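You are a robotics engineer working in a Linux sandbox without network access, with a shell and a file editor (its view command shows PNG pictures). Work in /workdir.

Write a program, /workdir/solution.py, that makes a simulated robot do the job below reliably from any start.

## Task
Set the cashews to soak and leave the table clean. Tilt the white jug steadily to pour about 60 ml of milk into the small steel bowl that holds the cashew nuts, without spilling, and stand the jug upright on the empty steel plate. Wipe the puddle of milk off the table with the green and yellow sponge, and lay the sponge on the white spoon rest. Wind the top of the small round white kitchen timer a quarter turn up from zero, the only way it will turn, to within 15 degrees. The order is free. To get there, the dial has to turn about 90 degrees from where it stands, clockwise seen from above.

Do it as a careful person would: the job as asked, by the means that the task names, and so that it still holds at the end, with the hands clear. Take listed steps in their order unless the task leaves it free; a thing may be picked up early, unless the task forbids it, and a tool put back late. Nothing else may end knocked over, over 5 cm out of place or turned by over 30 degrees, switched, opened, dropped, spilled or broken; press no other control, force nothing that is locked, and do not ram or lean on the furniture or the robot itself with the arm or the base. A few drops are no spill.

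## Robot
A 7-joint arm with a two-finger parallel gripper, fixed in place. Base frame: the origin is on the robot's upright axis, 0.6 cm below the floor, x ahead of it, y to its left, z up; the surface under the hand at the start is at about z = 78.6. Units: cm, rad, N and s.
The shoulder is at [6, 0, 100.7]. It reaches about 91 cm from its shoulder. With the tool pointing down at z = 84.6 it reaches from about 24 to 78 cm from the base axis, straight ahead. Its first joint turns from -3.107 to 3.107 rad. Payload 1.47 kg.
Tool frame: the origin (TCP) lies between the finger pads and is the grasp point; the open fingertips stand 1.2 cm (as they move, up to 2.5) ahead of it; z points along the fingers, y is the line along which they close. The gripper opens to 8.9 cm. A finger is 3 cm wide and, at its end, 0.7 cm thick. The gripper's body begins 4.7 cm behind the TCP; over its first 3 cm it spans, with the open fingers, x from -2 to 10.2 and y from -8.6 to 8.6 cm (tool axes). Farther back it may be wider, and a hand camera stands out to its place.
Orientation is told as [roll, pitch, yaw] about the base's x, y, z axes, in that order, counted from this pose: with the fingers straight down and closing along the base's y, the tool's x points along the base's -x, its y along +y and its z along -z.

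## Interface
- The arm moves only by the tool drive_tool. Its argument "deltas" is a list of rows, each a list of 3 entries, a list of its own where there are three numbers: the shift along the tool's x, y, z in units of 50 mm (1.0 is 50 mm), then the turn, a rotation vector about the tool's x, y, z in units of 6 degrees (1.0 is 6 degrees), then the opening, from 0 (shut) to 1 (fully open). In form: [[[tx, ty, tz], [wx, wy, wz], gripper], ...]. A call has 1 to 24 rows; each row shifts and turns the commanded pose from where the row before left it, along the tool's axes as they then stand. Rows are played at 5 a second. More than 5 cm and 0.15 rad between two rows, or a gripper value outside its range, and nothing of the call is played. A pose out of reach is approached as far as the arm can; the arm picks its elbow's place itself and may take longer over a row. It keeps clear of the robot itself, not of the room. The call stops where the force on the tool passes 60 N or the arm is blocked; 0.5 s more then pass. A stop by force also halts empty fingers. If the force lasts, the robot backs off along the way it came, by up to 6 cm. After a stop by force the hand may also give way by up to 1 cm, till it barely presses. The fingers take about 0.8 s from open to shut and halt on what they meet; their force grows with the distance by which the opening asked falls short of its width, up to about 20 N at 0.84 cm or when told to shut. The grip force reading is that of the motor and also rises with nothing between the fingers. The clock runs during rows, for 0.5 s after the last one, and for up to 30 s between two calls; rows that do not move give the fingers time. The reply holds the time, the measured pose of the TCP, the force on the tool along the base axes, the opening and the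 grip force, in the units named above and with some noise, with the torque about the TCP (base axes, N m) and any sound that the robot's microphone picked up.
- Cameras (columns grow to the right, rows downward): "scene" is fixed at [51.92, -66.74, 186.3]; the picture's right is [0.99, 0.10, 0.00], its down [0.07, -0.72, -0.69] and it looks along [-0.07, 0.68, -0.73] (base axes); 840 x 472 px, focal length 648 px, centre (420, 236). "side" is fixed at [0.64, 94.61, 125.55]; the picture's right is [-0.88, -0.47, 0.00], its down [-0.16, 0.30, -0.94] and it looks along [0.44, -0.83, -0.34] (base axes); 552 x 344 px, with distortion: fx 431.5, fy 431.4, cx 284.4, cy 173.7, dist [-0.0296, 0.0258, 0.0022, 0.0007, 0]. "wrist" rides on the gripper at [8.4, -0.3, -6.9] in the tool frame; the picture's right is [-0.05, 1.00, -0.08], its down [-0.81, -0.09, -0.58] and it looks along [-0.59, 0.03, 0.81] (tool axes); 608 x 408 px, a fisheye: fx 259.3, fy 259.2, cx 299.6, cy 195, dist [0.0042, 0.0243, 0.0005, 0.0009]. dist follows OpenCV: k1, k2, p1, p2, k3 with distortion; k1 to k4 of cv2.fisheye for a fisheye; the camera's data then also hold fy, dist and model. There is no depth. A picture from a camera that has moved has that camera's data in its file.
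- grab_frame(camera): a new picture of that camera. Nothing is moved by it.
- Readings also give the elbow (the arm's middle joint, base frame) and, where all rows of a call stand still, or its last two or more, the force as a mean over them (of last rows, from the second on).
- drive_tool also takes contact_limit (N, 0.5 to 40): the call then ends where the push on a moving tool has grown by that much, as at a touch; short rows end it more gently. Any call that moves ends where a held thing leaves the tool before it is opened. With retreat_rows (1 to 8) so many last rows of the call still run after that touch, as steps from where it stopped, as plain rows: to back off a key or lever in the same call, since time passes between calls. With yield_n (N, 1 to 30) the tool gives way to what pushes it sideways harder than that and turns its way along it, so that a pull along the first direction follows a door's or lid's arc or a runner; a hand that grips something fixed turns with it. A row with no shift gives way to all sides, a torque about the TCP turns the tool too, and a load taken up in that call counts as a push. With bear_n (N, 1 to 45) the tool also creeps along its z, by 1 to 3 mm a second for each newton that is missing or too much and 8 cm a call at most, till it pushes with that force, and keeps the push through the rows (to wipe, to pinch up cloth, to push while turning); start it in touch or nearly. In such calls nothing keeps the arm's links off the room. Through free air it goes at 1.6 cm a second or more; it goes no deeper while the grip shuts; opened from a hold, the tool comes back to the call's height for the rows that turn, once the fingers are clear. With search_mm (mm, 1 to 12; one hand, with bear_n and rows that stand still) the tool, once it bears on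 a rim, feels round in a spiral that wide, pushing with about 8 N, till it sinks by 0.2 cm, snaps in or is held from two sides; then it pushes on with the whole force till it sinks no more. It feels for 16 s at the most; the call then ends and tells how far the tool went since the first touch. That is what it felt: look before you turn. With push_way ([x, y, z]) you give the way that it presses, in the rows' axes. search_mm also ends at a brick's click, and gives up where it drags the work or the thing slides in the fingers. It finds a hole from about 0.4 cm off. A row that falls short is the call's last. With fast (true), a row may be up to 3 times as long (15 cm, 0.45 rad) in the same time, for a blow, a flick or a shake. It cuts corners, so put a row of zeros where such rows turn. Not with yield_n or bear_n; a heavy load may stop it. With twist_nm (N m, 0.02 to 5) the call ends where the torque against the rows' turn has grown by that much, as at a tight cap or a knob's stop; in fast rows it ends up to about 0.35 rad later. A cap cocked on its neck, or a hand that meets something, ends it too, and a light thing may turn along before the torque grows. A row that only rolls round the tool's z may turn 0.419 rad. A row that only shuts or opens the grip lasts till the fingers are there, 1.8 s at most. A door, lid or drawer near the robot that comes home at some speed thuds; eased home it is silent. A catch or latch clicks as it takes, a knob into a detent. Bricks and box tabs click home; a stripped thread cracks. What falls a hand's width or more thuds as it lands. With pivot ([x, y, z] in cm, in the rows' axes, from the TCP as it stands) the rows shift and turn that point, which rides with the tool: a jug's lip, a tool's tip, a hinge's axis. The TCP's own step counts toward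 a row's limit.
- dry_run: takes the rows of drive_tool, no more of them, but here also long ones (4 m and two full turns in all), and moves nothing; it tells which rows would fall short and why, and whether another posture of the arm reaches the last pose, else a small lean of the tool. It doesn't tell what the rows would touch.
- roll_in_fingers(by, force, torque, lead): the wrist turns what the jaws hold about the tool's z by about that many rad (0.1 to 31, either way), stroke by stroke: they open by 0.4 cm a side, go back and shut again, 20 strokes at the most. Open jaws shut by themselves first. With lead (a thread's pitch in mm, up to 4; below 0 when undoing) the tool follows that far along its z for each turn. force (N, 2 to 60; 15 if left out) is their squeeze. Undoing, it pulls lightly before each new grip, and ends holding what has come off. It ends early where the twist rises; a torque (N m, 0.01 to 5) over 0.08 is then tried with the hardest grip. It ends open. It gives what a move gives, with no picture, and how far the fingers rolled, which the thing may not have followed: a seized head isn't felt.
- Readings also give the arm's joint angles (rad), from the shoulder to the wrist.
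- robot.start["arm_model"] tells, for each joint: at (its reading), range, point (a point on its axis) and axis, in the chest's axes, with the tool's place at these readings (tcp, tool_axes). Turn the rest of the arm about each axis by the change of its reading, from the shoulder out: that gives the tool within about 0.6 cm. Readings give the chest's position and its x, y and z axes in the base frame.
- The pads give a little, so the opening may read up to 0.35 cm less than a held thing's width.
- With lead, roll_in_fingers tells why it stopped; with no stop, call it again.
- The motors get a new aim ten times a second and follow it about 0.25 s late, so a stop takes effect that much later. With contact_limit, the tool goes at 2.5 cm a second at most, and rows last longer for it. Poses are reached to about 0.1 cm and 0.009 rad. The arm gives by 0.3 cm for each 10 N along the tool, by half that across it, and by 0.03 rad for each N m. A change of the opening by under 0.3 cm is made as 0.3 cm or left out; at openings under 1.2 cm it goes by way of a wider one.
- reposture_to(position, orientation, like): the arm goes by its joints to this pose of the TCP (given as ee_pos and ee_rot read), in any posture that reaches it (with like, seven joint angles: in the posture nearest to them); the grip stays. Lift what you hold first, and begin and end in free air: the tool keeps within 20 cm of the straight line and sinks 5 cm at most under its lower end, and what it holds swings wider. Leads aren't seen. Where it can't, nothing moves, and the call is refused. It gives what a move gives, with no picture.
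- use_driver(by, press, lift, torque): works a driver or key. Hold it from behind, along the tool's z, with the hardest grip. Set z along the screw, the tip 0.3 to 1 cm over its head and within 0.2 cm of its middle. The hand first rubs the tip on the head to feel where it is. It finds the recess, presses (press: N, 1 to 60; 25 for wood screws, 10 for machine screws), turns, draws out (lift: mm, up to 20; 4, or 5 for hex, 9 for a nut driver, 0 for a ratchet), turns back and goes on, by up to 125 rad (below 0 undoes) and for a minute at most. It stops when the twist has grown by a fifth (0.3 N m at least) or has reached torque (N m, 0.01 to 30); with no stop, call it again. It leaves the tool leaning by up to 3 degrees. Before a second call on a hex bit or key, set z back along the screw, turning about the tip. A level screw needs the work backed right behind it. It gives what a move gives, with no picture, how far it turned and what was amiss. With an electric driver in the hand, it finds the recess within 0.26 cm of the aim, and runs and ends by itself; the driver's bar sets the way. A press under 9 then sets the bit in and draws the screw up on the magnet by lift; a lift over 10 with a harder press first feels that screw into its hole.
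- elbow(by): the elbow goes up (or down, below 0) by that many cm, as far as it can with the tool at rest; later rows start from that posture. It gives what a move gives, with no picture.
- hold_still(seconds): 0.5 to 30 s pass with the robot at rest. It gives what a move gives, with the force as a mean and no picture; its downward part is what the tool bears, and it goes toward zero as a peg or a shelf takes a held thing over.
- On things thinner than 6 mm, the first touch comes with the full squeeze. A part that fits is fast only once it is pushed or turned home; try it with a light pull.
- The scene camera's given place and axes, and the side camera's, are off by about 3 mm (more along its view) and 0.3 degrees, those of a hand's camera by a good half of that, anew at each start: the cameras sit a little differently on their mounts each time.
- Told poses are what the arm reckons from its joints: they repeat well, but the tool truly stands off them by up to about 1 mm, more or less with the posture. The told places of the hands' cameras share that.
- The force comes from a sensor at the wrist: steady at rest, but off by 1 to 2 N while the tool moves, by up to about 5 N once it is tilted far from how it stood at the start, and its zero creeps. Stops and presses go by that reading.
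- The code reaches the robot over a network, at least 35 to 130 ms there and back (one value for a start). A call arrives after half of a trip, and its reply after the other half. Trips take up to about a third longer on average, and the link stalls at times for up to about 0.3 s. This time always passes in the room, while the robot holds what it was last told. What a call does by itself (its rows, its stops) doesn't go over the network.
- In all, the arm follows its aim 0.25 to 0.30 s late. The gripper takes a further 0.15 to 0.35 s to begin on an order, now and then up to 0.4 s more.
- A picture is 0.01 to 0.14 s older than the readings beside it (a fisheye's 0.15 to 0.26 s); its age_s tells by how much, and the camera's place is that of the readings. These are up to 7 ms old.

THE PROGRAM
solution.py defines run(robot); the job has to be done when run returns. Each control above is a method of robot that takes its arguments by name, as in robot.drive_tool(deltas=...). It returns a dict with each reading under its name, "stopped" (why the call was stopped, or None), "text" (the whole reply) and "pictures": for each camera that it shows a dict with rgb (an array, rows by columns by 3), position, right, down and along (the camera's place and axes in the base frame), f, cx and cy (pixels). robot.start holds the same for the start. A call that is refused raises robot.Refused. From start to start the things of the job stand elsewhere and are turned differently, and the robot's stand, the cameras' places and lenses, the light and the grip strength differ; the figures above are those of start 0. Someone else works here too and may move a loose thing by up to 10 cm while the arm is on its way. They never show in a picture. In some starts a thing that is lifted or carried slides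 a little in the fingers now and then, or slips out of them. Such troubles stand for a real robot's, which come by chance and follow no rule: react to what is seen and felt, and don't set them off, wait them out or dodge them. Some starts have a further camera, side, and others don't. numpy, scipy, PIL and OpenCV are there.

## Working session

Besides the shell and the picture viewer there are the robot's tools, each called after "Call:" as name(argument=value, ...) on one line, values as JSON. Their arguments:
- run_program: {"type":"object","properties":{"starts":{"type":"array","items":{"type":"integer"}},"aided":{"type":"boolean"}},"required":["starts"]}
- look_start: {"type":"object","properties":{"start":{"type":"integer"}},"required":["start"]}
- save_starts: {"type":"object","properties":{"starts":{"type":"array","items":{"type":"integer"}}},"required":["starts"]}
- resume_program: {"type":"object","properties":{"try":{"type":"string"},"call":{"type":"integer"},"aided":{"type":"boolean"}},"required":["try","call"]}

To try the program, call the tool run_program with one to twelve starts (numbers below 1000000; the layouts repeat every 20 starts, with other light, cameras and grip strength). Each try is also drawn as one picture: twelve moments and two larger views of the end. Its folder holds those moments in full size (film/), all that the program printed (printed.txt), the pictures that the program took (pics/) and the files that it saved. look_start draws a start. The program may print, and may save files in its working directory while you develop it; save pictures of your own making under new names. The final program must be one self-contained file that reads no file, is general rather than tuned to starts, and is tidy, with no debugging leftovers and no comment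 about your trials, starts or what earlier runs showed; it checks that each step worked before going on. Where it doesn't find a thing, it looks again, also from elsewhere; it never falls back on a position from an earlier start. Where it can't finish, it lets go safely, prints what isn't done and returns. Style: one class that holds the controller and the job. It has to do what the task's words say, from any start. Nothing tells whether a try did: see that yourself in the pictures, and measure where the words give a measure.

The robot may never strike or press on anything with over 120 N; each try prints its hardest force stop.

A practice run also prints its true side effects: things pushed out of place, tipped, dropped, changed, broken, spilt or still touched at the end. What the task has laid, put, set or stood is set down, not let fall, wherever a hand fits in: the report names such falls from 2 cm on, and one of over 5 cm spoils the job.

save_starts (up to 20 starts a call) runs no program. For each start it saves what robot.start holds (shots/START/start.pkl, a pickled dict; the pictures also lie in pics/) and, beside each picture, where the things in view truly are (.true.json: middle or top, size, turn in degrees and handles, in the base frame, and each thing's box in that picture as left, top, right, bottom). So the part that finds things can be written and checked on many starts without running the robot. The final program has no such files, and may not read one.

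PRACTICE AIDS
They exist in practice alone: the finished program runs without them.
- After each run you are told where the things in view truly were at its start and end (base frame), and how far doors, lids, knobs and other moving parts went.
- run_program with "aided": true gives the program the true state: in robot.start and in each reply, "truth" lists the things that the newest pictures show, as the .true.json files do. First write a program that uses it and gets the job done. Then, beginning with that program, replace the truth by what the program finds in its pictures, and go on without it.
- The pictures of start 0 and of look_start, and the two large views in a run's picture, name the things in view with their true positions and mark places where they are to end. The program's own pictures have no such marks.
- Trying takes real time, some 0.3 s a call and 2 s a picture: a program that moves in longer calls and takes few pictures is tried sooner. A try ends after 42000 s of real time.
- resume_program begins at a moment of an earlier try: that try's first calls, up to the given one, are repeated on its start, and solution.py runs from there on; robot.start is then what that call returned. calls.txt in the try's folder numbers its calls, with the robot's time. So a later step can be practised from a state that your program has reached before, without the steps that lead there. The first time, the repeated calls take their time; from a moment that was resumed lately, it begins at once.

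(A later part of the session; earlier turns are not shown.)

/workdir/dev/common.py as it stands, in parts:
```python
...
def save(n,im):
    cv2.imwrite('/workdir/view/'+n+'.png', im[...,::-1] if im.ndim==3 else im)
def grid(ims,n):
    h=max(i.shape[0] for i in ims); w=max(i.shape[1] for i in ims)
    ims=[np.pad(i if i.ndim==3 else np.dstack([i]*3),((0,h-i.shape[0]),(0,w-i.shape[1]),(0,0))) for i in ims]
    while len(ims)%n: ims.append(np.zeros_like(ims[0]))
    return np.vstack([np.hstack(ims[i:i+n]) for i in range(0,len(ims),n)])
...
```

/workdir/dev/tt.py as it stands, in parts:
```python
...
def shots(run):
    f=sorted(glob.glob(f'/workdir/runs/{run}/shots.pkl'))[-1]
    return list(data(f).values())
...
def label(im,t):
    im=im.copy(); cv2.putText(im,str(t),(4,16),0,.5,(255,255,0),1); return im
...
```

```bash
cd /workdir/runs; for s in 76 77 78 79 69 60; do echo == $s; cut -c1-260 028_start$s/log.txt | grep -E 'check_hold|!!|grip_jug| off|touch_down' | head -24; done; cat 028_start80/calls.txt | sed -n 1,80p | cut -c1-200
```

```text
== 76
58.5 #9 grip_jug ->  6.02 7.14 27.8 [-0.3, 0.5, 1.0]
61.4 #10 check_hold -> False [0.06, -0.02, -6.02, -0.19, 0.0, 0.0] op 7.14 27.7 true-est [0.0, 0.03, -0.11] 0 est [-0.0, 0.0] fit [-0.06, -0.02, -6.18, -0.19, 0.0, 0.0]
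72.0 #12 check_hold -> True [-0.02, -0.02, -10.42, -0.24, 0.0, 0.0] op 6.94 28.2 true-est [-0.13, 0.11, 2.78] 25 est [-0.06, -0.2] fit [-0.02, -0.02, -10.42, -0.24, 0.0, 0.0]
77.7 #13 check_hold -> False [-0.02, -0.02, -10.42, -0.24, 0.0, 0.0] op 6.94 27.7 true-est [0.02, 0.09, 2.79] 25 est [-0.27, -0.07] fit [0.02, -0.02, -10.42, -0.24, 0.0, 0.0]
82.1 #14 check_hold -> True [-0.74, -0.02, -10.46, -0.24, 0.0, 0.0] op 6.94 27.6 true-est [0.15, -0.65, 2.84] 25 est [0.07, -0.28] fit [-0.74, -0.02, -10.46, -0.24, 0.0, 0.0]
88.8 touch_down !!RAISED RuntimeError('nothing was felt underneath')
88.8 bring_jug_to_bowl 1.02 !!RAISED RuntimeError('nothing was felt underneath')
88.8 pour_milk !!RAISED RuntimeError('nothing was felt underneath')
88.8 soak_cashews !!RAISED RuntimeError('nothing was felt underneath')
89.9 #15 check_hold -> False [-0.74, -0.02, -10.46, -0.24, 0.0, 0.0] op 6.94 27.4 true-est [0.17, -0.62, 2.79] 25 est [0.07, -0.28] fit [-0.74, -0.02, -10.5, -0.25, 0.0, 0.0]
91.4 #16 check_hold -> True [0.06, -0.02, -10.26, -0.24, 0.0, 0.0] op 6.94 28.1 true-est [0.04, 0.17, 2.59] 25 est [0.07, -0.28] fit [0.06, -0.02, -10.26, -0.24, 0.0, 0.0]
92.9 touch_down !!RAISED RuntimeError('nothing was felt underneath')
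92.9 recover !!RAISED RuntimeError('nothing was felt underneath')
105.0 #18 check_hold -> True [1.74, -0.02, -9.54, -0.18, 0.0, 0.0] op 6.86 28.7 true-est [-1.66, 1.17, 1.53] 29 est [0.46, 0.32] fit [1.74, -0.02, -9.54, -0.18, 0.0, 0.0]
109.6 #19 check_hold -> True [-0.1, -0.02, -10.78, -0.22, 0.0, 0.0] op 6.86 28.2 true-est [0.04, 0.13, 2.84] 30 est [-0.14, -0.15] fit [-0.1, -0.02, -10.78, -0.22, 0.0, 0.0]
116.3 touch_down !!RAISED RuntimeError('nothing was felt underneath')
116.3 bring_jug_to_bowl 1.02 !!RAISED RuntimeError('nothing was felt underneath')
116.3 pour_milk !!RAISED RuntimeError('nothing was felt underneath')
116.3 soak_cashews !!RAISED RuntimeError('nothing was felt underneath')
117.5 #20 check_hold -> False [-0.1, -0.02, -10.78, -0.22, 0.0, 0.0] op 6.86 28.0 true-est [-0.04, 0.11, 2.84] 29 est [0.06, 0.25] fit [-0.1, -0.02, -10.82, -0.23, 0.0, 0.0]
118.9 #21 check_hold -> False [-0.1, -0.02, -10.78, -0.22, 0.0, 0.0] op 6.86 28.6 true-est [-0.04, 0.11, 2.85] 29 est [0.06, 0.25] fit [-0.1, -0.02, -10.82, -0.23, 0.0, 0.0]
120.3 touch_down !!RAISED RuntimeError('nothing was felt underneath')
120.3 recover !!RAISED RuntimeError('nothing was felt underneath')
134.0 #23 check_hold -> False [-0.1, -0.02, -10.78, -0.22, 0.0, 0.0] op 6.86 28.4 true-est [-0.03, 0.1, 2.81] 29 est [0.09, 0.13] fit [-0.1, -0.02, -10.78, -0.22, 0.0, 0.0]
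== 77
54.7 #9 grip_jug ->  5.99 7.23 28.1 [-0.2, -0.4, 0.0]
57.4 #10 check_hold -> True [0.03, 0.1, -7.95, -0.21, 0.01, -0.0] op 6.46 28.4 true-est [0.12, 0.05, 0.08] 0 est [-0.0, -0.01] fit [0.03, 0.1, -7.95, -0.21, 0.01, -0.0]
58.9 #11 check_hold -> False [0.03, 0.1, -7.95, -0.21, 0.01, -0.0] op 6.46 27.6 true-est [0.12, 0.05, 0.09] 0 est [-0.0, -0.01] fit [0.03, 0.1, -7.95, -0.21, 0.01, -0.0]
61.6 #11 touch_down ->  8.11 [-0.3, 0.0, -2.7] 6.46 26.9
65.1 lift jug !!RAISED RuntimeError('the jug has slid in the fingers')
65.1 pour_milk !!RAISED RuntimeError('the jug has slid in the fingers')
65.1 soak_cashews !!RAISED RuntimeError('the jug has slid in the fingers')
91.5 #15 grip_jug ->  6.17 7.62 27.0 [0.3, 0.2, 2.4]
94.3 #16 check_hold -> True [0.09, -0.62, -5.55, -0.19, 0.05, -0.17] op 7.55 27.4 true-est [0.06, -0.01, -0.37] 2 est [-0.19, 2.84] fit [0.09, -0.62, -5.55, -0.19, 0.05, -0.17]
105.0 #18 check_hold -> True [-0.19, -0.62, -6.15, -0.2, 0.05, -0.17] op 7.52 26.8 true-est [0.05, -0.27, 0.16] 1 est [0.1, 0.09] fit [-0.19, -0.62, -6.15, -0.2, 0.05, -0.17]
136.6 #20 check_hold -> True [0.21, -0.65, -5.47, -0.2, 0.05, -0.18] op 7.52 27.3 true-est [-0.03, -0.19, -0.46] 29 est [29.47, -0.08] fit [0.21, -0.65, -5.47, -0.2, 0.05, -0.18]
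181.2 #22 check_hold -> False [0.21, -0.65, -5.47, -0.2, 0.05, -0.18] op 7.52 27.3 true-est [-0.14, 0.18, -0.55] 1 est [0.02, -0.3] fit [0.21, -0.59, -5.39, -0.19, 0.05, -0.16]
185.4 #22 touch_down ->  6.66 [0.1, 0.4, -2.3] 7.52 27.0
219.7 #30 check_hold -> False [-0.01, 0.11, -3.05, 0.0, -0.0, -0.0] op 4.83 6.7 true-est [0.28, 0.12, 0.07] None est [-0.11, 0.0] fit [0.39, 0.11, -2.93, -0.05, -0.0, -0.0]
225.4 #32 check_hold -> True [-1.93, 0.11, -3.97, 0.01, -0.0, -0.0] op 4.83 6.7 true-est [-0.01, 2.23, 1.01] None est [0.12, -0.0] fit [-1.93, 0.11, -3.97, 0.01, -0.0, -0.0]
226.7 #33 check_hold -> False [-1.93, 0.11, -3.97, 0.01, -0.0, -0.0] op 4.83 7.2 true-est [-0.01, 2.23, 1.01] None est [0.12, -0.0] fit [-1.93, 0.11, -3.97, -0.01, -0.0, -0.0]
231.6 #33 touch_down ->  3.15 [-0.2, 0.2, 1.8] 4.83 6.9
236.0 rub_puddle 1.65 !!RAISED RuntimeError('the sponge has slid in the fingers')
236.0 wipe_puddle !!RAISED RuntimeError('the sponge has slid in the fingers')
258.8 #37 check_hold -> False [-0.05, 0.1, -3.03, 0.0, 0.0, 0.0] op 4.8 7.1 true-est [0.14, 0.28, -0.03] None est [0.06, 0.23] fit [0.35, 0.1, -2.95, -0.06, 0.0, 0.0]
263.4 #39 check_hold -> False [-0.05, 0.1, -3.03, 0.0, 0.0, 0.0] op 4.8 6.9 true-est [0.07, 0.3, -0.01] None est [0.06, 0.23] fit [0.35, 0.1, -2.95, -0.07, 0.0, 0.0]
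264.7 #40 check_hold -> False [-0.05, 0.1, -3.03, 0.0, 0.0, 0.0] op 4.8 7.0 true-est [0.06, 0.29, -0.02] None est [0.06, 0.23] fit [0.35, 0.1, -2.95, -0.07, 0.0, 0.0]
268.3 #40 touch_down ->  3.18 [-0.4, -0.1, 1.3] 4.8 7.2
292.9 #43 check_hold -> False [-0.05, 0.1, -3.03, 0.0, 0.0, 0.0] op 4.8 6.6 true-est [0.26, 0.14, 0.02] None est [0.34, -0.06] fit [0.35, 0.1, -2.91, -0.05, 0.0, 0.0]
== 78
57.1 #9 grip_jug ->  5.89 7.14 24.7 [0.7, 0.2, -0.3]
59.8 #10 check_hold -> False [0.06, -0.01, -5.89, -0.2, 0.01, 0.01] op 7.14 25.0 true-est [-0.02, -0.02, -0.02] 0 est [-0.0, 0.0] fit [-0.06, -0.01, -6.21, -0.19, 0.01, 0.01]
77.2 #12 check_hold -> False [0.06, -0.01, -5.89, -0.2, 0.01, 0.01] op 7.14 24.9 true-est [-0.11, 0.03, -0.06] 0 est [0.1, 0.08] fit [-0.06, -0.01, -6.01, -0.19, 0.01, 0.01]
107.4 #14 check_hold -> False [0.06, -0.01, -5.89, -0.2, 0.01, 0.01] op 7.14 24.7 true-est [-0.09, 0.07, -0.11] 30 est [30.36, -0.15] fit [-0.02, -0.01, -5.97, -0.18, 0.01, 0.01]
150.4 #16 check_hold -> False [0.06, -0.01, -5.89, -0.2, 0.01, 0.01] op 7.14 25.4 true-est [0.07, 0.03, -0.09] 0 est [-0.24, 0.01] fit [0.06, -0.01, -5.77, -0.2, 0.01, 0.01]
154.9 #16 touch_down ->  6.29 [0.0, 0.2, -2.5] 7.14 24.8
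166.8 soak_cashews !!RAISED RuntimeError('only 41 ml have been poured')
190.0 #23 grip_jug ->  6.28 7.14 24.7 [0.0, 0.5, 0.9]
192.7 #24 check_hold -> False [-0.04, -0.09, -5.88, -0.19, 0.0, -0.0] op 7.14 25.0 true-est [0.08, 0.06, -0.11] 0 est [0.02, -0.11] fit [-0.04, -0.09, -5.76, -0.17, 0.0, -0.0]
207.9 #26 check_hold -> False [-0.04, -0.09, -5.88, -0.19, 0.0, -0.0] op 7.14 24.6 true-est [-0.1, 0.08, -0.06] 0 est [-0.06, 0.28] fit [0.04, -0.09, -5.72, -0.18, 0.0, -0.0]
238.1 #28 check_hold -> False [-0.04, -0.09, -5.88, -0.19, 0.0, -0.0] op 7.14 25.0 true-est [-0.01, 0.1, -0.08] 40 est [40.15, -0.02] fit [-0.08, -0.09, -5.8, -0.17, 0.0, -0.0]
280.9 #30 check_hold -> True [-0.24, -0.09, -6.4, -0.19, 0.0, -0.0] op 7.14 24.5 true-est [0.03, -0.15, 0.4] 0 est [0.12, -0.03] fit [-0.24, -0.09, -6.4, -0.19, 0.0, -0.0]
285.9 #30 touch_down ->  6.33 [0.2, 1.0, -1.2] 7.14 24.5
323.0 #38 check_hold -> False [-0.06, 0.08, -2.9, -0.0, 0.0, 0.0] op 4.83 7.3 true-est [0.04, 0.07, -0.3] None est [-0.0, 0.11] fit [0.14, 0.08, -3.1, 0.01, 0.0, 0.0]
328.4 #40 check_hold -> False [-0.06, 0.08, -2.9, -0.0, 0.0, 0.0] op 4.83 6.4 true-est [0.04, 0.02, -0.33] None est [-0.4, -0.12] fit [0.02, 0.08, -3.14, -0.03, 0.0, 0.0]
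331.9 #40 touch_down ->  3.06 [-0.4, 0.9, 1.9] 4.86 6.8
355.1 #43 check_hold -> False [-0.06, 0.08, -2.9, -0.0, 0.0, 0.0] op 4.83 7.2 true-est [0.08, -0.05, -0.34] None est [-0.11, -0.06] fit [0.14, 0.08, -3.14, -0.05, 0.0, 0.0]
359.2 #43 touch_down ->  4.42 [-0.6, 1.3, 1.6] 4.86 7.0
== 79
56.8 #9 grip_jug ->  5.98 7.15 27.1 [0.1, -0.2, 0.1]
59.5 #10 check_hold -> False [-0.05, 0.05, -5.98, -0.2, -0.0, -0.0] op 7.15 28.3 true-est [-0.08, 0.06, -0.0] 0 est [-0.0, 0.0] fit [-0.09, 0.05, -6.14, -0.19, -0.0, -0.0]
71.2 #12 check_hold -> False [-0.05, 0.05, -5.98, -0.2, -0.0, -0.0] op 7.15 27.6 true-est [-0.07, -0.09, 0.06] 0 est [-0.04, 0.22] fit [-0.09, 0.05, -6.1, -0.2, -0.0, -0.0]
101.5 #14 check_hold -> False [-0.05, 0.05, -5.98, -0.2, -0.0, -0.0] op 7.15 27.8 true-est [0.02, -0.16, 0.05] 31 est [31.31, -0.25] fit [-0.09, 0.05, -6.14, -0.2, -0.0, -0.0]
141.8 #16 check_hold -> False [-0.05, 0.05, -5.98, -0.2, -0.0, -0.0] op 7.15 28.4 true-est [-0.1, -0.1, -0.04] 1 est [-0.02, -0.18] fit [-0.09, 0.05, -6.14, -0.2, -0.0, -0.0]
146.6 #16 touch_down ->  6.41 [0.2, -0.1, -2.1] 7.15 28.1
183.0 #24 check_hold -> False [-0.1, 0.04, -3.03, -0.0, -0.01, 0.0] op 4.73 6.9 true-est [0.03, -0.04, -0.2] None est [-0.11, 0.11] fit [-0.06, 0.04, -3.39, 0.0, -0.01, 0.0]
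188.7 #26 check_hold -> False [-0.1, 0.04, -3.03, -0.0, -0.01, 0.0] op 4.73 6.3 true-est [-0.0, -0.03, -0.17] None est [-0.23, -0.06] fit [-0.06, 0.04, -3.35, -0.02, -0.01, 0.0]
192.2 #26 touch_down ->  3.17 [-0.2, -0.2, 1.5] 4.75 8.0
216.1 #29 check_hold -> False [-0.1, 0.04, -3.03, -0.0, -0.01, 0.0] op 4.73 6.6 true-est [0.0, -0.02, -0.23] None est [0.11, 0.0] fit [-0.06, 0.04, -3.43, -0.03, -0.01, 0.0]
220.4 #29 touch_down ->  4.55 [-0.2, -0.1, 1.5] 4.73 7.0
== 69
58.0 #9 grip_jug ->  5.98 7.15 27.5 [0.4, -0.3, 0.7]
60.7 #10 check_hold -> True [0.06, -0.05, -8.9, -0.19, 0.0, 0.0] op 6.12 28.1 true-est [-0.03, -0.11, 0.05] 0 est [0.0, 0.0] fit [0.06, -0.05, -8.9, -0.19, 0.0, 0.0]
62.1 #11 check_hold -> False [0.06, -0.05, -8.9, -0.19, 0.0, 0.0] op 6.12 27.6 true-est [-0.02, -0.12, 0.05] 0 est [0.02, -0.11] fit [0.1, -0.05, -8.9, -0.19, 0.0, 0.0]
63.9 #11 touch_down ->  8.93 [0.1, 0.0, 0.4] 6.07 27.8
67.3 lift jug !!RAISED RuntimeError('the jug has slid in the fingers')
67.3 pour_milk !!RAISED RuntimeError('the jug has slid in the fingers')
67.3 soak_cashews !!RAISED RuntimeError('the jug has slid in the fingers')
96.0 #15 grip_jug ->  6.03 7.59 27.3 [0.4, 0.4, 3.8]
98.6 #16 check_hold -> False [0.1, -0.87, -5.99, -0.19, 0.05, -0.22] op 7.52 26.9 true-est [0.09, 0.18, -0.01] 2 est [0.07, 0.25] fit [0.02, -0.73, -5.91, -0.21, 0.05, -0.19]
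112.6 #18 check_hold -> False [0.1, -0.87, -5.99, -0.19, 0.05, -0.22] op 7.52 27.1 true-est [-0.22, 0.05, -0.08] 2 est [0.24, -0.01] fit [-0.1, -0.66, -6.15, -0.21, 0.05, -0.17]
143.2 #20 check_hold -> True [0.02, -0.59, -6.03, -0.2, 0.05, -0.15] op 7.47 27.9 true-est [-0.05, -0.1, -0.02] 30 est [30.67, 4.37] fit [0.02, -0.59, -6.03, -0.2, 0.05, -0.15]
185.9 #22 check_hold -> False [0.02, -0.59, -6.03, -0.2, 0.05, -0.15] op 7.47 27.0 true-est [-0.12, -0.08, -0.02] 2 est [0.04, -0.05] fit [0.06, -0.66, -5.71, -0.2, 0.05, -0.17]
190.9 #22 touch_down ->  6.57 [0.2, -0.3, -1.2] 7.47 27.9
226.4 #30 check_hold -> False [-0.06, -0.04, -3.0, -0.0, -0.0, -0.0] op 4.71 7.2 true-est [0.0, 0.04, -0.22] None est [-0.17, -0.0] fit [0.06, -0.04, -3.24, 0.03, -0.0, -0.0]
231.3 #32 check_hold -> False [-0.06, -0.04, -3.0, -0.0, -0.0, -0.0] op 4.71 7.1 true-est [0.08, -0.03, -0.3] None est [0.34, 0.17] fit [0.02, -0.04, -3.24, 0.03, -0.0, -0.0]
234.7 #32 touch_down ->  3.17 [0.2, 0.0, 1.2] 4.76 7.9
260.7 #35 check_hold -> False [-0.06, -0.04, -3.0, -0.0, -0.0, -0.0] op 4.71 6.7 true-est [0.02, 0.04, -0.31] None est [-0.17, 0.06] fit [0.1, -0.04, -3.24, -0.02, -0.0, -0.0]
264.9 #35 touch_down ->  4.56 [-0.2, 0.0, 1.8] 4.76 7.0
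== 60
58.5 #9 grip_jug ->  5.85 7.21 28.2 [-0.3, 0.3, 0.9]
61.1 #10 check_hold -> False [0.03, 0.06, -5.85, -0.19, -0.0, 0.0] op 7.21 28.4 true-est [0.08, 0.06, -0.15] 0 est [-0.0, 0.0] fit [-0.13, 0.06, -5.97, -0.19, -0.0, 0.0]
76.7 #12 check_hold -> False [0.03, 0.06, -5.85, -0.19, -0.0, 0.0] op 7.21 28.3 true-est [-0.07, -0.02, -0.19] 0 est [-0.11, -0.02] fit [-0.13, 0.06, -6.01, -0.19, -0.0, 0.0]
106.7 #14 check_hold -> False [0.03, 0.06, -5.85, -0.19, -0.0, 0.0] op 7.17 28.4 true-est [-0.07, 0.04, -0.19] 31 est [31.24, 0.02] fit [-0.17, 0.06, -6.01, -0.19, -0.0, 0.0]
148.1 #16 check_hold -> False [0.03, 0.06, -5.85, -0.19, -0.0, 0.0] op 7.17 28.4 true-est [-0.12, 0.1, -0.21] 0 est [-0.02, 0.11] fit [-0.13, 0.06, -5.97, -0.19, -0.0, 0.0]
152.8 #16 touch_down ->  6.28 [-0.4, -0.4, -2.2] 7.17 28.2
189.4 #24 check_hold -> True [-0.07, -0.07, -3.43, 0.01, -0.01, -0.0] op 4.73 7.0 true-est [-0.07, 0.01, 0.04] None est [-0.11, -0.06] fit [-0.07, -0.07, -3.43, 0.01, -0.01, -0.0]
195.6 #26 check_hold -> False [-0.07, -0.07, -3.43, 0.01, -0.01, -0.0] op 4.73 6.8 true-est [-0.06, 0.07, 0.06] None est [-0.28, 0.23] fit [-0.07, -0.07, -3.43, 0.01, -0.01, -0.0]
199.6 #26 touch_down ->  3.15 [-0.2, -0.7, 2.0] 4.73 7.6
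220.5 #29 check_hold -> False [-0.07, -0.07, -3.43, 0.01, -0.01, -0.0] op 4.73 7.2 true-est [-0.03, -0.02, -0.03] None est [0.0, -0.0] fit [-0.11, -0.07, -3.47, 0.01, -0.01, -0.0]
225.3 #29 touch_down ->  4.55 [-0.7, -0.4, 1.7] 4.73 6.4
  !!stopped stopped in row 3: the held thing left the tool; the commanded pose is now the measured one [25.81, 32.65, 87.31] [0.0, -0.5, 1.3] 3.13 0.0
1 3.9 s reposture_to
2 5.0 s hold_still
3 5.1 s grab_frame
4 6.8 s reposture_to
5 7.8 s hold_still
6 7.9 s grab_frame
7 9.4 s reposture_to
8 10.5 s hold_still
9 10.6 s grab_frame
10 12.2 s reposture_to
11 13.3 s hold_still
12 13.4 s grab_frame
13 14.9 s reposture_to
14 16.0 s hold_still
15 16.1 s grab_frame
16 35.8 s reposture_to
17 37.0 s hold_still
18 37.1 s grab_frame
19 41.5 s reposture_to
20 42.5 s drive_tool
21 43.6 s hold_still
22 43.7 s grab_frame
23 44.9 s drive_tool
24 46.0 s hold_still
25 46.1 s grab_frame
26 47.3 s hold_still
27 47.4 s grab_frame
28 48.6 s drive_tool
29 52.0 s drive_tool
30 53.1 s hold_still
31 53.2 s grab_frame
32 54.9 s drive_tool
33 56.5 s drive_tool
34 58.1 s drive_tool
35 59.2 s hold_still
36 59.4 s grab_frame
37 64.1 s drive_tool
38 68.1 s drive_tool
39 69.2 s hold_still
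40 69.3 s grab_frame
41 71.0 s drive_tool
42 71.9 s drive_tool
43 72.9 s drive_tool
44 74.0 s hold_still
45 74.0 s grab_frame
46 76.5 s drive_tool
47 78.7 s drive_tool
48 79.8 s hold_still
49 79.9 s grab_frame
50 81.0 s hold_still
51 81.1 s grab_frame
```

```bash
cd /workdir/dev; cat common.py | head -60
```

```text
import pickle, json, numpy as np, cv2, glob, os
def load(s):
    return pickle.load(open(f'/workdir/shots/{s}/start.pkl','rb'))
def truth(s):
    d={}
    for c in ('side','wrist','scene'):
        f=f'/workdir/shots/{s}/pics/000_{c}.true.json'
        if os.path.exists(f):
            for t in json.load(open(f))['things']: d[t['name']]=t
    return d
def save(n,im):
    cv2.imwrite('/workdir/view/'+n+'.png', im[...,::-1] if im.ndim==3 else im)
def grid(ims,n):
    h=max(i.shape[0] for i in ims); w=max(i.shape[1] for i in ims)
    ims=[np.pad(i if i.ndim==3 else np.dstack([i]*3),((0,h-i.shape[0]),(0,w-i.shape[1]),(0,0))) for i in ims]
    while len(ims)%n: ims.append(np.zeros_like(ims[0]))
    return np.vstack([np.hstack(ims[i:i+n]) for i in range(0,len(ims),n)])
def rd(f): return cv2.imread(f)[...,::-1].copy()
def pic(f):
    d=json.load(open(f.replace('.png','.json')))
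    for k in ('position','right','down','along','dist'):
        if k in d: d[k]=np.array(d[k],float)
    d['rgb']=rd(f); return d
def pics(run,cam='wrist'):
    return sorted(glob.glob(f'/workdir/runs/{run}*/pics/*_{cam}.png'),key=lambda f:int(os.path.basename(f).split('_')[0]))
def big(im,k): return cv2.resize(im,None,fx=k,fy=k,interpolation=cv2.INTER_CUBIC if k>1 else cv2.INTER_AREA)
def project(cam,P):
    d=np.asarray(P,float)-cam['position']
    x,y,z=d@cam['right'],d@cam['down'],d@cam['along']
    if cam.get('model')=='fisheye':
        r=np.hypot(x,y)+1e-9; t=np.arctan2(r,z); k=cam['dist']; t2=t*t
        s=t*(1+t2*(k[0]+t2*(k[1]+t2*(k[2]+t2*k[3]))))/r
        u,v=x*s,y*s
    else:
        z=np.maximum(z,1e-3); u,v=x/z,y/z
        if 'dist' in cam:
            k1,k2,p1,p2,k3=cam['dist']; r=u*u+v*v; g=1+r*(k1+r*(k2+r*k3))
            u,v=u*g+2*p1*u*v+p2*(r+2*u*u),v*g+p1*(r+2*v*v)+2*p2*u*v
    return np.stack([cam['f']*u+cam['cx'],cam.get('fy',cam['f'])*v+cam['cy']],-1)
def plane(cam,o,ex,ey,xr,yr,res):
    X,Y=np.meshgrid(np.arange(xr[0],xr[1],res),np.arange(yr[1],yr[0],-res))
    P=np.array(o)+X[...,None]*np.array(ex)+Y[...,None]*np.array(ey)
    uv=project(cam,P).astype(np.float32)
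    return cv2.remap(cam['rgb'],uv[...,0],uv[...,1],cv2.INTER_CUBIC)
def ticks(im,xr,yr,res):
    im=im.copy()
    for x in range(int(np.ceil(xr[0])),int(xr[1])+1):
        for y in range(int(np.ceil(yr[0])),int(yr[1])+1):
            cv2.circle(im,(int(round((x-xr[0])/res)),int(round((yr[1]-y)/res))),1 if x%5 or y%5 else 3,(255,0,0),-1)
    return im
def data(f):
    D={}
    for p in pickle.load(open(f,'rb')):
        p['rgb']=cv2.imdecode(p['rgb'],1)
        for k in ('position','right','down','along'): p[k]=np.array(p[k],float)
        D[p['tag']]=p
    return D
def datas(pat='0*'):
    return sorted(glob.glob(f'/workdir/runs/{pat}/data.pkl'))
def poses(T):
```

```bash
cd /workdir/dev; cat > t18.py <<'E'
from tt import *
ims=[]
for run,ks in (('028_start76',(10,11,12)),('028_start80',(10,11,12)),('028_start70',(11,20,21))):
    S=shots(run)
    for k in ks:
        p=S[k]; ims.append(label(p['rgb'],f'{run} {k} op {p["opening"]}'))
        t=p['now'].get('milk jug'); print(run,k,p['by'],np.round(p['pose'],2),t and {a:t[a] for a in t if a not in('box','name')})
save('a',grid(ims,3))
E
python t18.py
```

```text
028_start76 10 ['soak_cashews', 'pour_milk', 'pour_milk', 'take_jug', 'lift', 'need_firm_hold', 'check_hold', 'fit_in_hand', 'fit_in_hand', 'look'] [53.36 -0.85 87.83 -1.45 -0.   -0.  ] {'centre': [53.2, -2.7, 86.7], 'size': [11.5, 7.5, 10.0], 'yaw': -94.0, 'tilt': 0, 'foot_top_z': [81.7, 91.7], 'handles': [[52.8, -8.0, 88.0]]}
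028_start76 11 ['soak_cashews', 'pour_milk', 'pour_milk', 'bring_jug_to_bowl', 'bring_jug_to_bowl', 'approach', 'reach_with_load', 'close_in', 'look'] [ 5.450e+01  4.140e+00  8.888e+01  5.700e-01 -0.000e+00 -1.000e-02] {'centre': [56.2, 4.8, 87.7], 'size': [11.5, 7.5, 10.0], 'yaw': 22.0, 'tilt': 0, 'foot_top_z': [82.7, 92.8], 'handles': [[61.1, 6.8, 89.1]]}
028_start76 12 ['soak_cashews', 'pour_milk', 'pour_milk', 'bring_jug_to_bowl', 'bring_jug_to_bowl', 'carry', 'check_hold', 'fit_in_hand', 'fit_in_hand', 'look'] [ 5.623e+01  7.050e+00  8.834e+01 -4.000e-02 -0.000e+00 -0.000e+00] {'centre': [57.8, 6.6, 85.7], 'size': [11.5, 7.5, 10.0], 'yaw': -15.0, 'tilt': 25, 'foot_top_z': [78.5, 92.9], 'handles': [[63.1, 5.3, 84.7]]}
028_start80 10 ['soak_cashews', 'pour_milk', 'pour_milk', 'take_jug', 'lift', 'need_firm_hold', 'check_hold', 'fit_in_hand', 'fit_in_hand', 'look'] [62.94  1.5  87.57 -2.71  0.    0.  ] {'centre': [61.2, 1.1, 86.6], 'size': [11.5, 7.5, 10.0], 'yaw': -166.0, 'tilt': 0, 'foot_top_z': [81.6, 91.6], 'handles': [[56.1, -0.2, 87.9]]}
028_start80 11 ['soak_cashews', 'pour_milk', 'pour_milk', 'bring_jug_to_bowl', 'bring_jug_to_bowl', 'approach', 'reach_with_load', 'close_in', 'carry', 'check_hold', 'fit_in_hand', 'fit_in_hand', 'look'] [56.19  4.24 88.7   0.93  0.    0.  ] {'centre': [57.7, 5.5, 84.0], 'size': [11.5, 7.5, 10.0], 'yaw': 37.0, 'tilt': 28, 'foot_top_z': [76.5, 91.5], 'handles': [[61.9, 8.9, 82.7]]}
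028_start80 12 ['soak_cashews', 'pour_milk', 'pour_milk', 'bring_jug_to_bowl', 'bring_jug_to_bowl', 'approach', 'reach_with_load', 'close_in', 'look'] [ 5.608e+01  4.170e+00  9.571e+01  8.300e-01 -0.000e+00  1.000e-02] {'centre': [57.7, 5.3, 91.0], 'size': [11.5, 7.5, 10.0], 'yaw': 32.0, 'tilt': 28, 'foot_top_z': [83.5, 98.5], 'handles': [[62.1, 8.3, 89.7]]}
028_start70 11 ['soak_cashews', 'pour_milk', 'pour_milk', 'bring_jug_to_bowl', 'bring_jug_to_bowl', 'approach', 'reach_with_load', 'close_in', 'carry', 'check_hold', 'fit_in_hand', 'fit_in_hand', 'look'] [ 5.909e+01 -7.450e+00  8.798e+01 -4.800e-01 -1.000e-02  0.000e+00] {'centre': [59.5, -8.0, 82.5], 'size': [11.5, 7.5, 10.0], 'yaw': -43.0, 'tilt': 45, 'foot_top_z': [74.5, 90.5], 'handles': [[63.2, -11.1, 79.8]]}
028_start70 20 ['soak_cashews', 'pour_milk', 'pour_milk', 'check_hold', 'fit_in_hand', 'fit_in_hand', 'look'] [51.28 -5.09 88.81 -0.96  0.52 -0.12] {'centre': [52.0, -6.9, 88.9], 'size': [11.5, 7.5, 10.0], 'yaw': -69.0, 'tilt': 31, 'foot_top_z': [81.6, 96.1], 'handles': [[53.4, -10.5, 92.8]]}
028_start70 21 ['soak_cashews', 'stand_jug', 'reach_with_load', 'close_in', 'carry', 'check_hold', 'fit_in_hand', 'fit_in_hand', 'look'] [52.59 -8.59 89.72 -0.99 -0.   -0.  ] {'centre': [53.1, -10.0, 87.1], 'size': [11.5, 7.5, 10.0], 'yaw': -70.0, 'tilt': 26, 'foot_top_z': [79.8, 94.4], 'handles': [[55.1, -15.0, 86.0]]}
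```

View /workdir/view/a.png

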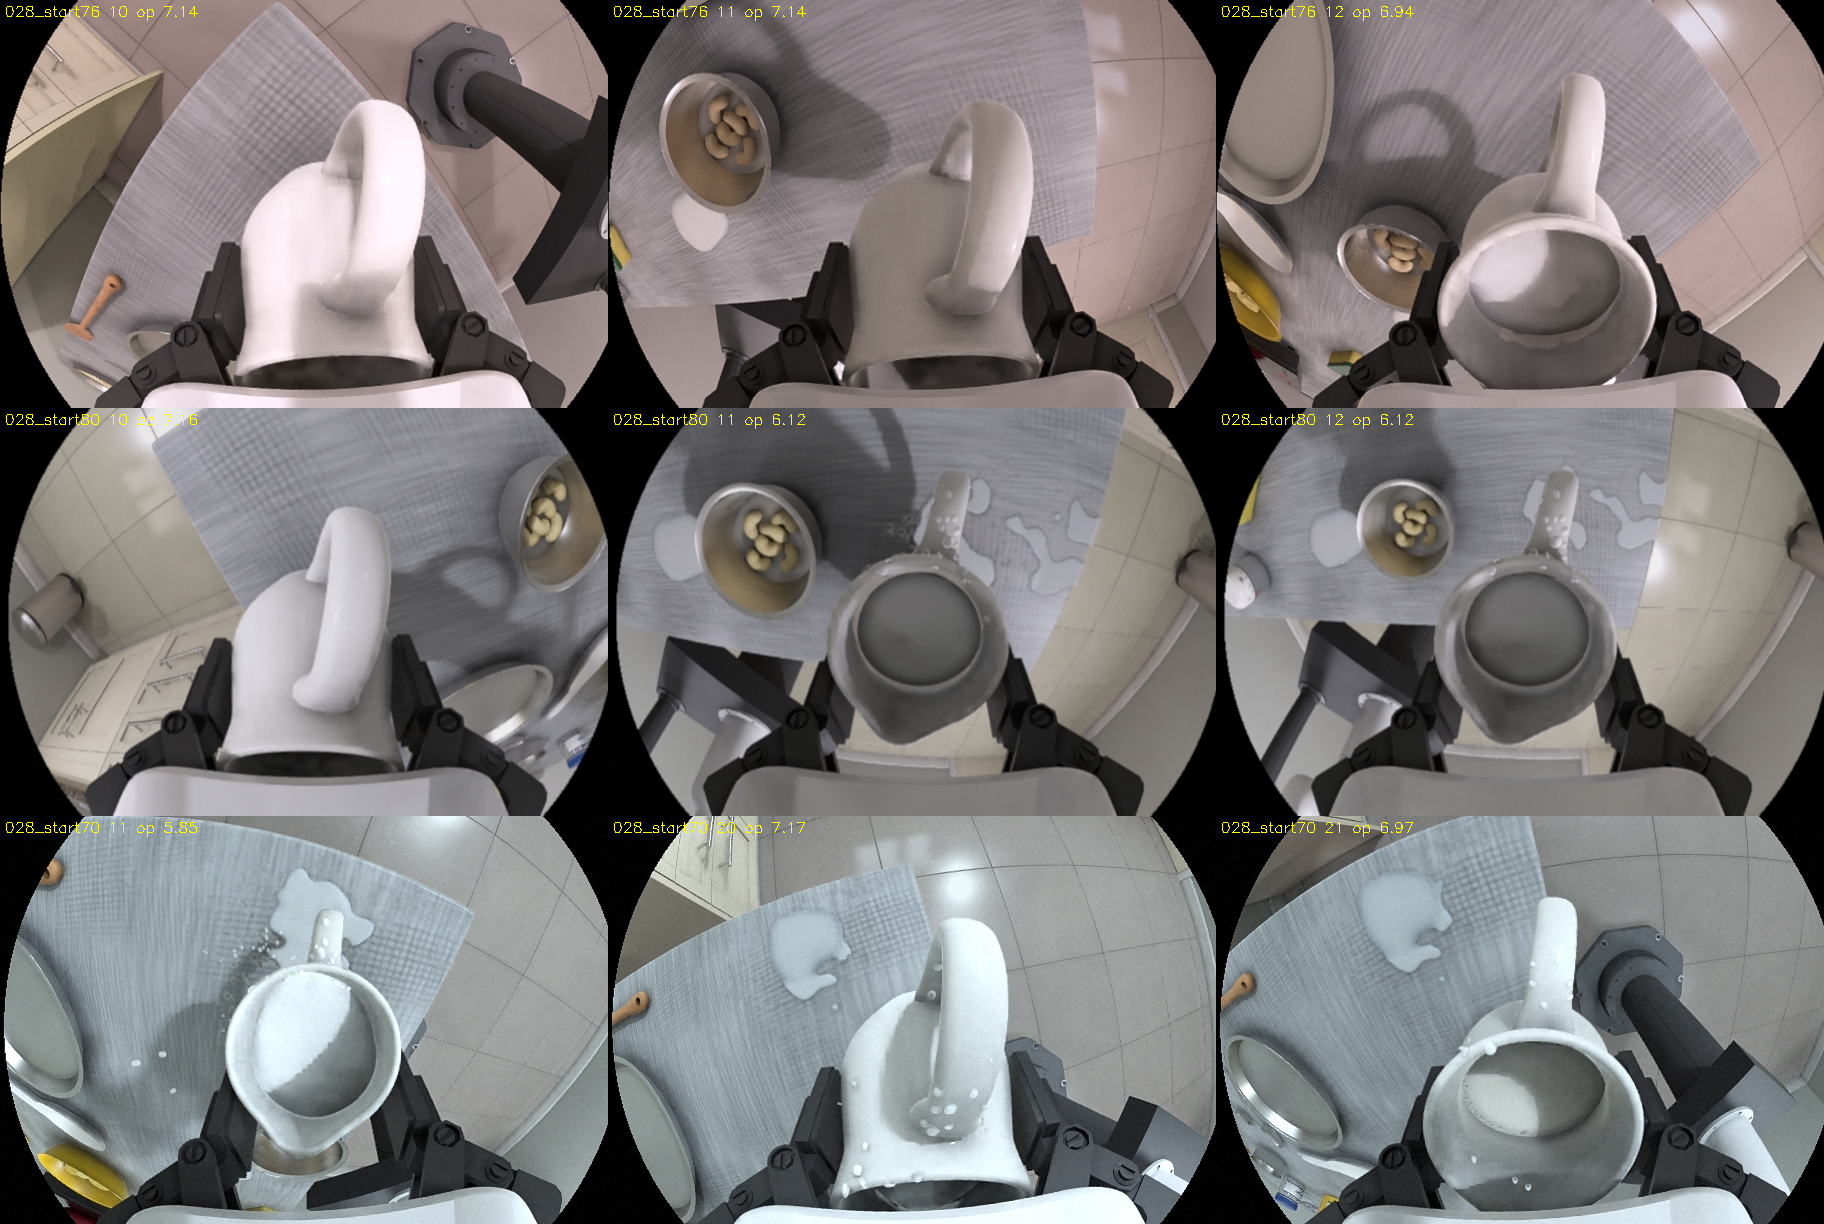

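```bash
cd /workdir/runs; for d in 01[1-7]_* 02[2-8]_*; do [ -f $d/log.txt ] || continue; echo "$d: $(grep -E 'check_hold|lift|holds' $d/log.txt | grep -oE ' op [5-7]\.[0-9]+ [0-9.]+' | awk '$3>12{printf "%s/%d ",$2,$3}' | cut -c1-150)"; done; cat ../dev/xb.py; cat ../dev/x8.py
```

```text
011_start40: 7.2/28 7.2/28 7.2/27 7.2/28 
011_start41: 7.24/23 7.24/24 7.24/23 7.24/23 
011_start42: 7.19/27 7.19/28 7.19/27 7.19/27 
011_start43: 7.2/28 7.2/27 7.2/27 7.2/27 
011_start44: 7.19/27 7.19/28 7.19/28 6.83/28 
011_start45: 6.85/27 6.85/27 6.85/27 6.8/27 
011_start46: 7.2/28 7.2/27 7.2/27 7.2/28 
011_start48: 7.19/27 7.19/27 7.19/28 7.19/27 
013_start49: 7.23/27 7.23/28 7.23/27 7.2/27 7.2/26 7.2/27 
013_start50: 7.25/28 7.25/28 7.25/28 
013_start51: 7.31/28 7.31/28 7.31/27 
013_start52: 6.11/27 7.01/28 
013_start53: 7.2/28 7.08/28 7.08/27 
013_start54: 7.2/28 7.2/28 7.2/27 
015_start50: 7.25/28 7.25/28 7.25/27 7.25/27 7.25/27 
015_start52: 7.07/28 7.07/28 7.07/27 7.07/28 6.85/28 6.85/28 
016_start55: 7.18/26 7.18/26 7.18/26 7.18/26 7.18/26 
016_start56: 7.2/28 7.2/28 7.2/27 7.2/28 7.2/28 
016_start57: 7.32/21 7.32/21 7.32/21 7.32/21 7.32/22 
016_start58: 
016_start59: 7.24/28 7.24/28 7.24/27 7.24/28 7.24/27 
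016_start60: 5.88/22 5.88/23 5.88/22 6.15/27 6.15/28 6.15/27 7.21/28 7.21/28 7.21/27 7.04/27 7.04/27 
016_start62: 7.2/23 7.2/23 7.2/23 7.2/23 7.2/23 
016_start64: 7.25/27 7.25/27 7.25/27 7.25/27 7.25/27 
016_start65: 7.18/27 7.18/27 7.18/28 7.18/27 7.03/27 
016_start66: 
017_start58: 7.24/28 7.24/28 7.24/28 7.24/27 7.24/27 
017_start61: 7.21/27 7.21/27 7.21/28 7.21/27 7.21/27 
017_start63: 7.2/25 7.2/25 7.2/25 7.2/24 7.2/24 7.25/24 7.25/24 7.25/24 7.25/24 7.25/24 
017_start66: 7.21/23 7.21/23 7.21/24 7.21/23 7.21/24 
017_start67: 7.2/27 7.2/27 7.2/28 7.2/27 7.2/27 
017_start68: 7.33/28 7.33/28 7.33/27 7.33/28 7.33/27 
017_start69: 6.16/28 6.16/27 6.16/27 6.16/27 6.16/27 6.16/28 6.16/28 6.16/27 6.05/27 6.05/27 6.05/27 6.05/27 6.16/28 6.16/27 6.16/27 6.16/28 6.12/27 6.12/27 6.12/2
017_start70: 7.28/19 7.28/19 7.28/20 7.28/20 7.0/19 6.83/19 6.83/20 
017_start71: 7.21/27 7.21/27 7.21/27 7.21/27 7.21/27 
017_start73: 7.15/28 7.15/28 7.15/28 7.15/28 7.15/28 
017_start74: 7.24/27 7.24/27 7.24/28 7.24/27 7.0/27 7.0/27 
017_start75: 7.2/28 7.2/28 7.2/27 7.2/28 7.2/27 
022_start69: 
023_start69: 7.59/27 7.59/27 6.05/28 6.05/27 6.05/27 7.59/27 7.59/27 6.12/27 6.12/27 6.12/28 7.59/27 7.59/27 6.07/28 6.05/27 6.05/28 7.64/27 7.64/27 6.05/27 6.05/2
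023_start70: 7.65/19 7.65/19 7.65/18 7.65/19 7.62/19 
024_start69: 
025_start52: 
025_start69: 
025_start70: 
025_start73: 
026_start60: 
026_start69: 
026_start70: 
027_start60: 
027_start69: 
028_start52: 7.2/28 7.2/28 7.2/27 7.04/28 6.91/27 
028_start60: 7.21/28 7.21/28 7.21/28 7.17/28 7.17/28 
028_start61: 7.21/28 7.21/28 7.21/28 7.21/28 7.21/27 
028_start63: 7.16/24 7.16/24 7.16/24 7.16/25 7.16/24 
028_start66: 7.16/23 7.16/23 7.16/23 7.16/24 7.16/23 
028_start69: 6.12/28 6.12/27 7.52/26 7.52/26 7.52/27 7.47/27 7.47/27 
028_start70: 7.17/19 7.17/19 5.85/16 7.17/19 7.17/19 7.17/19 7.17/19 6.97/20 6.97/19 6.97/19 6.77/19 6.77/19 6.49/19 6.26/20 
028_start76: 7.14/27 7.14/27 6.94/28 6.94/27 6.94/27 6.94/27 6.94/28 6.86/28 6.86/28 6.86/28 6.86/28 6.86/28 6.86/27 6.86/28 6.86/28 6.75/28 6.75/27 6.75/27 6.75/2
028_start77: 6.46/28 6.46/27 7.55/27 7.55/27 7.52/26 7.52/27 7.52/27 
028_start78: 7.14/25 7.14/25 7.14/24 7.14/24 7.14/25 7.14/25 7.14/25 7.14/24 7.14/25 7.14/24 
028_start79: 7.15/28 7.15/28 7.15/27 7.15/27 7.15/28 
028_start80: 7.16/27 7.16/27 6.12/27 

class Dev(Dev):
    def truth_places(self):
        self.picture('wrist'); T=self.T; j=T['milk jug']; a=np.radians(j['yaw'])
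        self.table=T['steel serving plate']['foot_top_z'][0]
        self.places['jug']=np.array([j['centre'][0]-1.83*np.cos(a),j['centre'][1]-1.83*np.sin(a),self.table,a,0,0])
        if 'dial' in T: self.places['timer']=np.r_[T['dial']['centre'][:2],self.table,0,0,0]
    def say(self,*a):
        r=self.reply; print(*a,'z %.2f'%(self.pose[2]-self.table),'op',r['opening'],'gf',r['grip_force'],'F',r['contact_force'])
    def mv(self,goal,step=1.0,turn=.11,**k): return self.play(self.rows(between(self.pose,goal,step,turn)),**k)
    def tilt(self):
        self.picture('wrist'); return self.T['milk jug']['tilt']
    def down(self):
        self.mv(self.pose-4*UP,.15,contact_limit=2.5); self.set_fingers(8.9); self.mv(turned(self.pose+1.2*UP,self.pose[3]),.4,.06)

class Dev(Dev):
    def work(self):
        self.truth_places(); j=self.places['jug']; self.hover(j+13*UP); self.truth_places()
        bowl=np.r_[self.T['cashew bowl']['centre'][:2],self.table,0,0,0]; yaw=outwards(self.arm,bowl)-1.25; first=True
        for dyaw,z in ((.196,9.2),(.196,8.7),(.196,9.7),(.196,10.4),(.589,9.2),(.589,10.4),(.196,5.8)):
            self.truth_places(); j=self.places['jug']; s=np.sign(self.joints[6]) if first else 1; j=turned(j,self.pose[3]+wrap(j[3]-self.pose[3])); first=False
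            g=j+z*UP+s*dyaw*YAW; self.mv(g+2*UP,.6); self.mv(g,.4); self.set_fingers(7 if z>7 else 7.8); self.set_fingers(4); o=[self.opening]
            part=-z*UP-s*dyaw*YAW; self.mv(self.pose+5*UP,.5); o+=[self.opening]
            at=lambda t: bringing(part,pouring_place(bowl,yaw,t))
            self.mv(at(0)+2*UP,1.5)
            self.play(self.rows([at(u) for u in np.linspace(0,1.03,30)])); o+=[(59,self.opening,self.tilt())]
            self.play(self.rows([at(u) for u in np.linspace(1.03,0,16)[1:]])); o+=[self.tilt()]
            print('neck',dyaw,z,o); self.mv(self.pose+1.0*heading(yaw)); self.down()
        self.rise_to(14)
```

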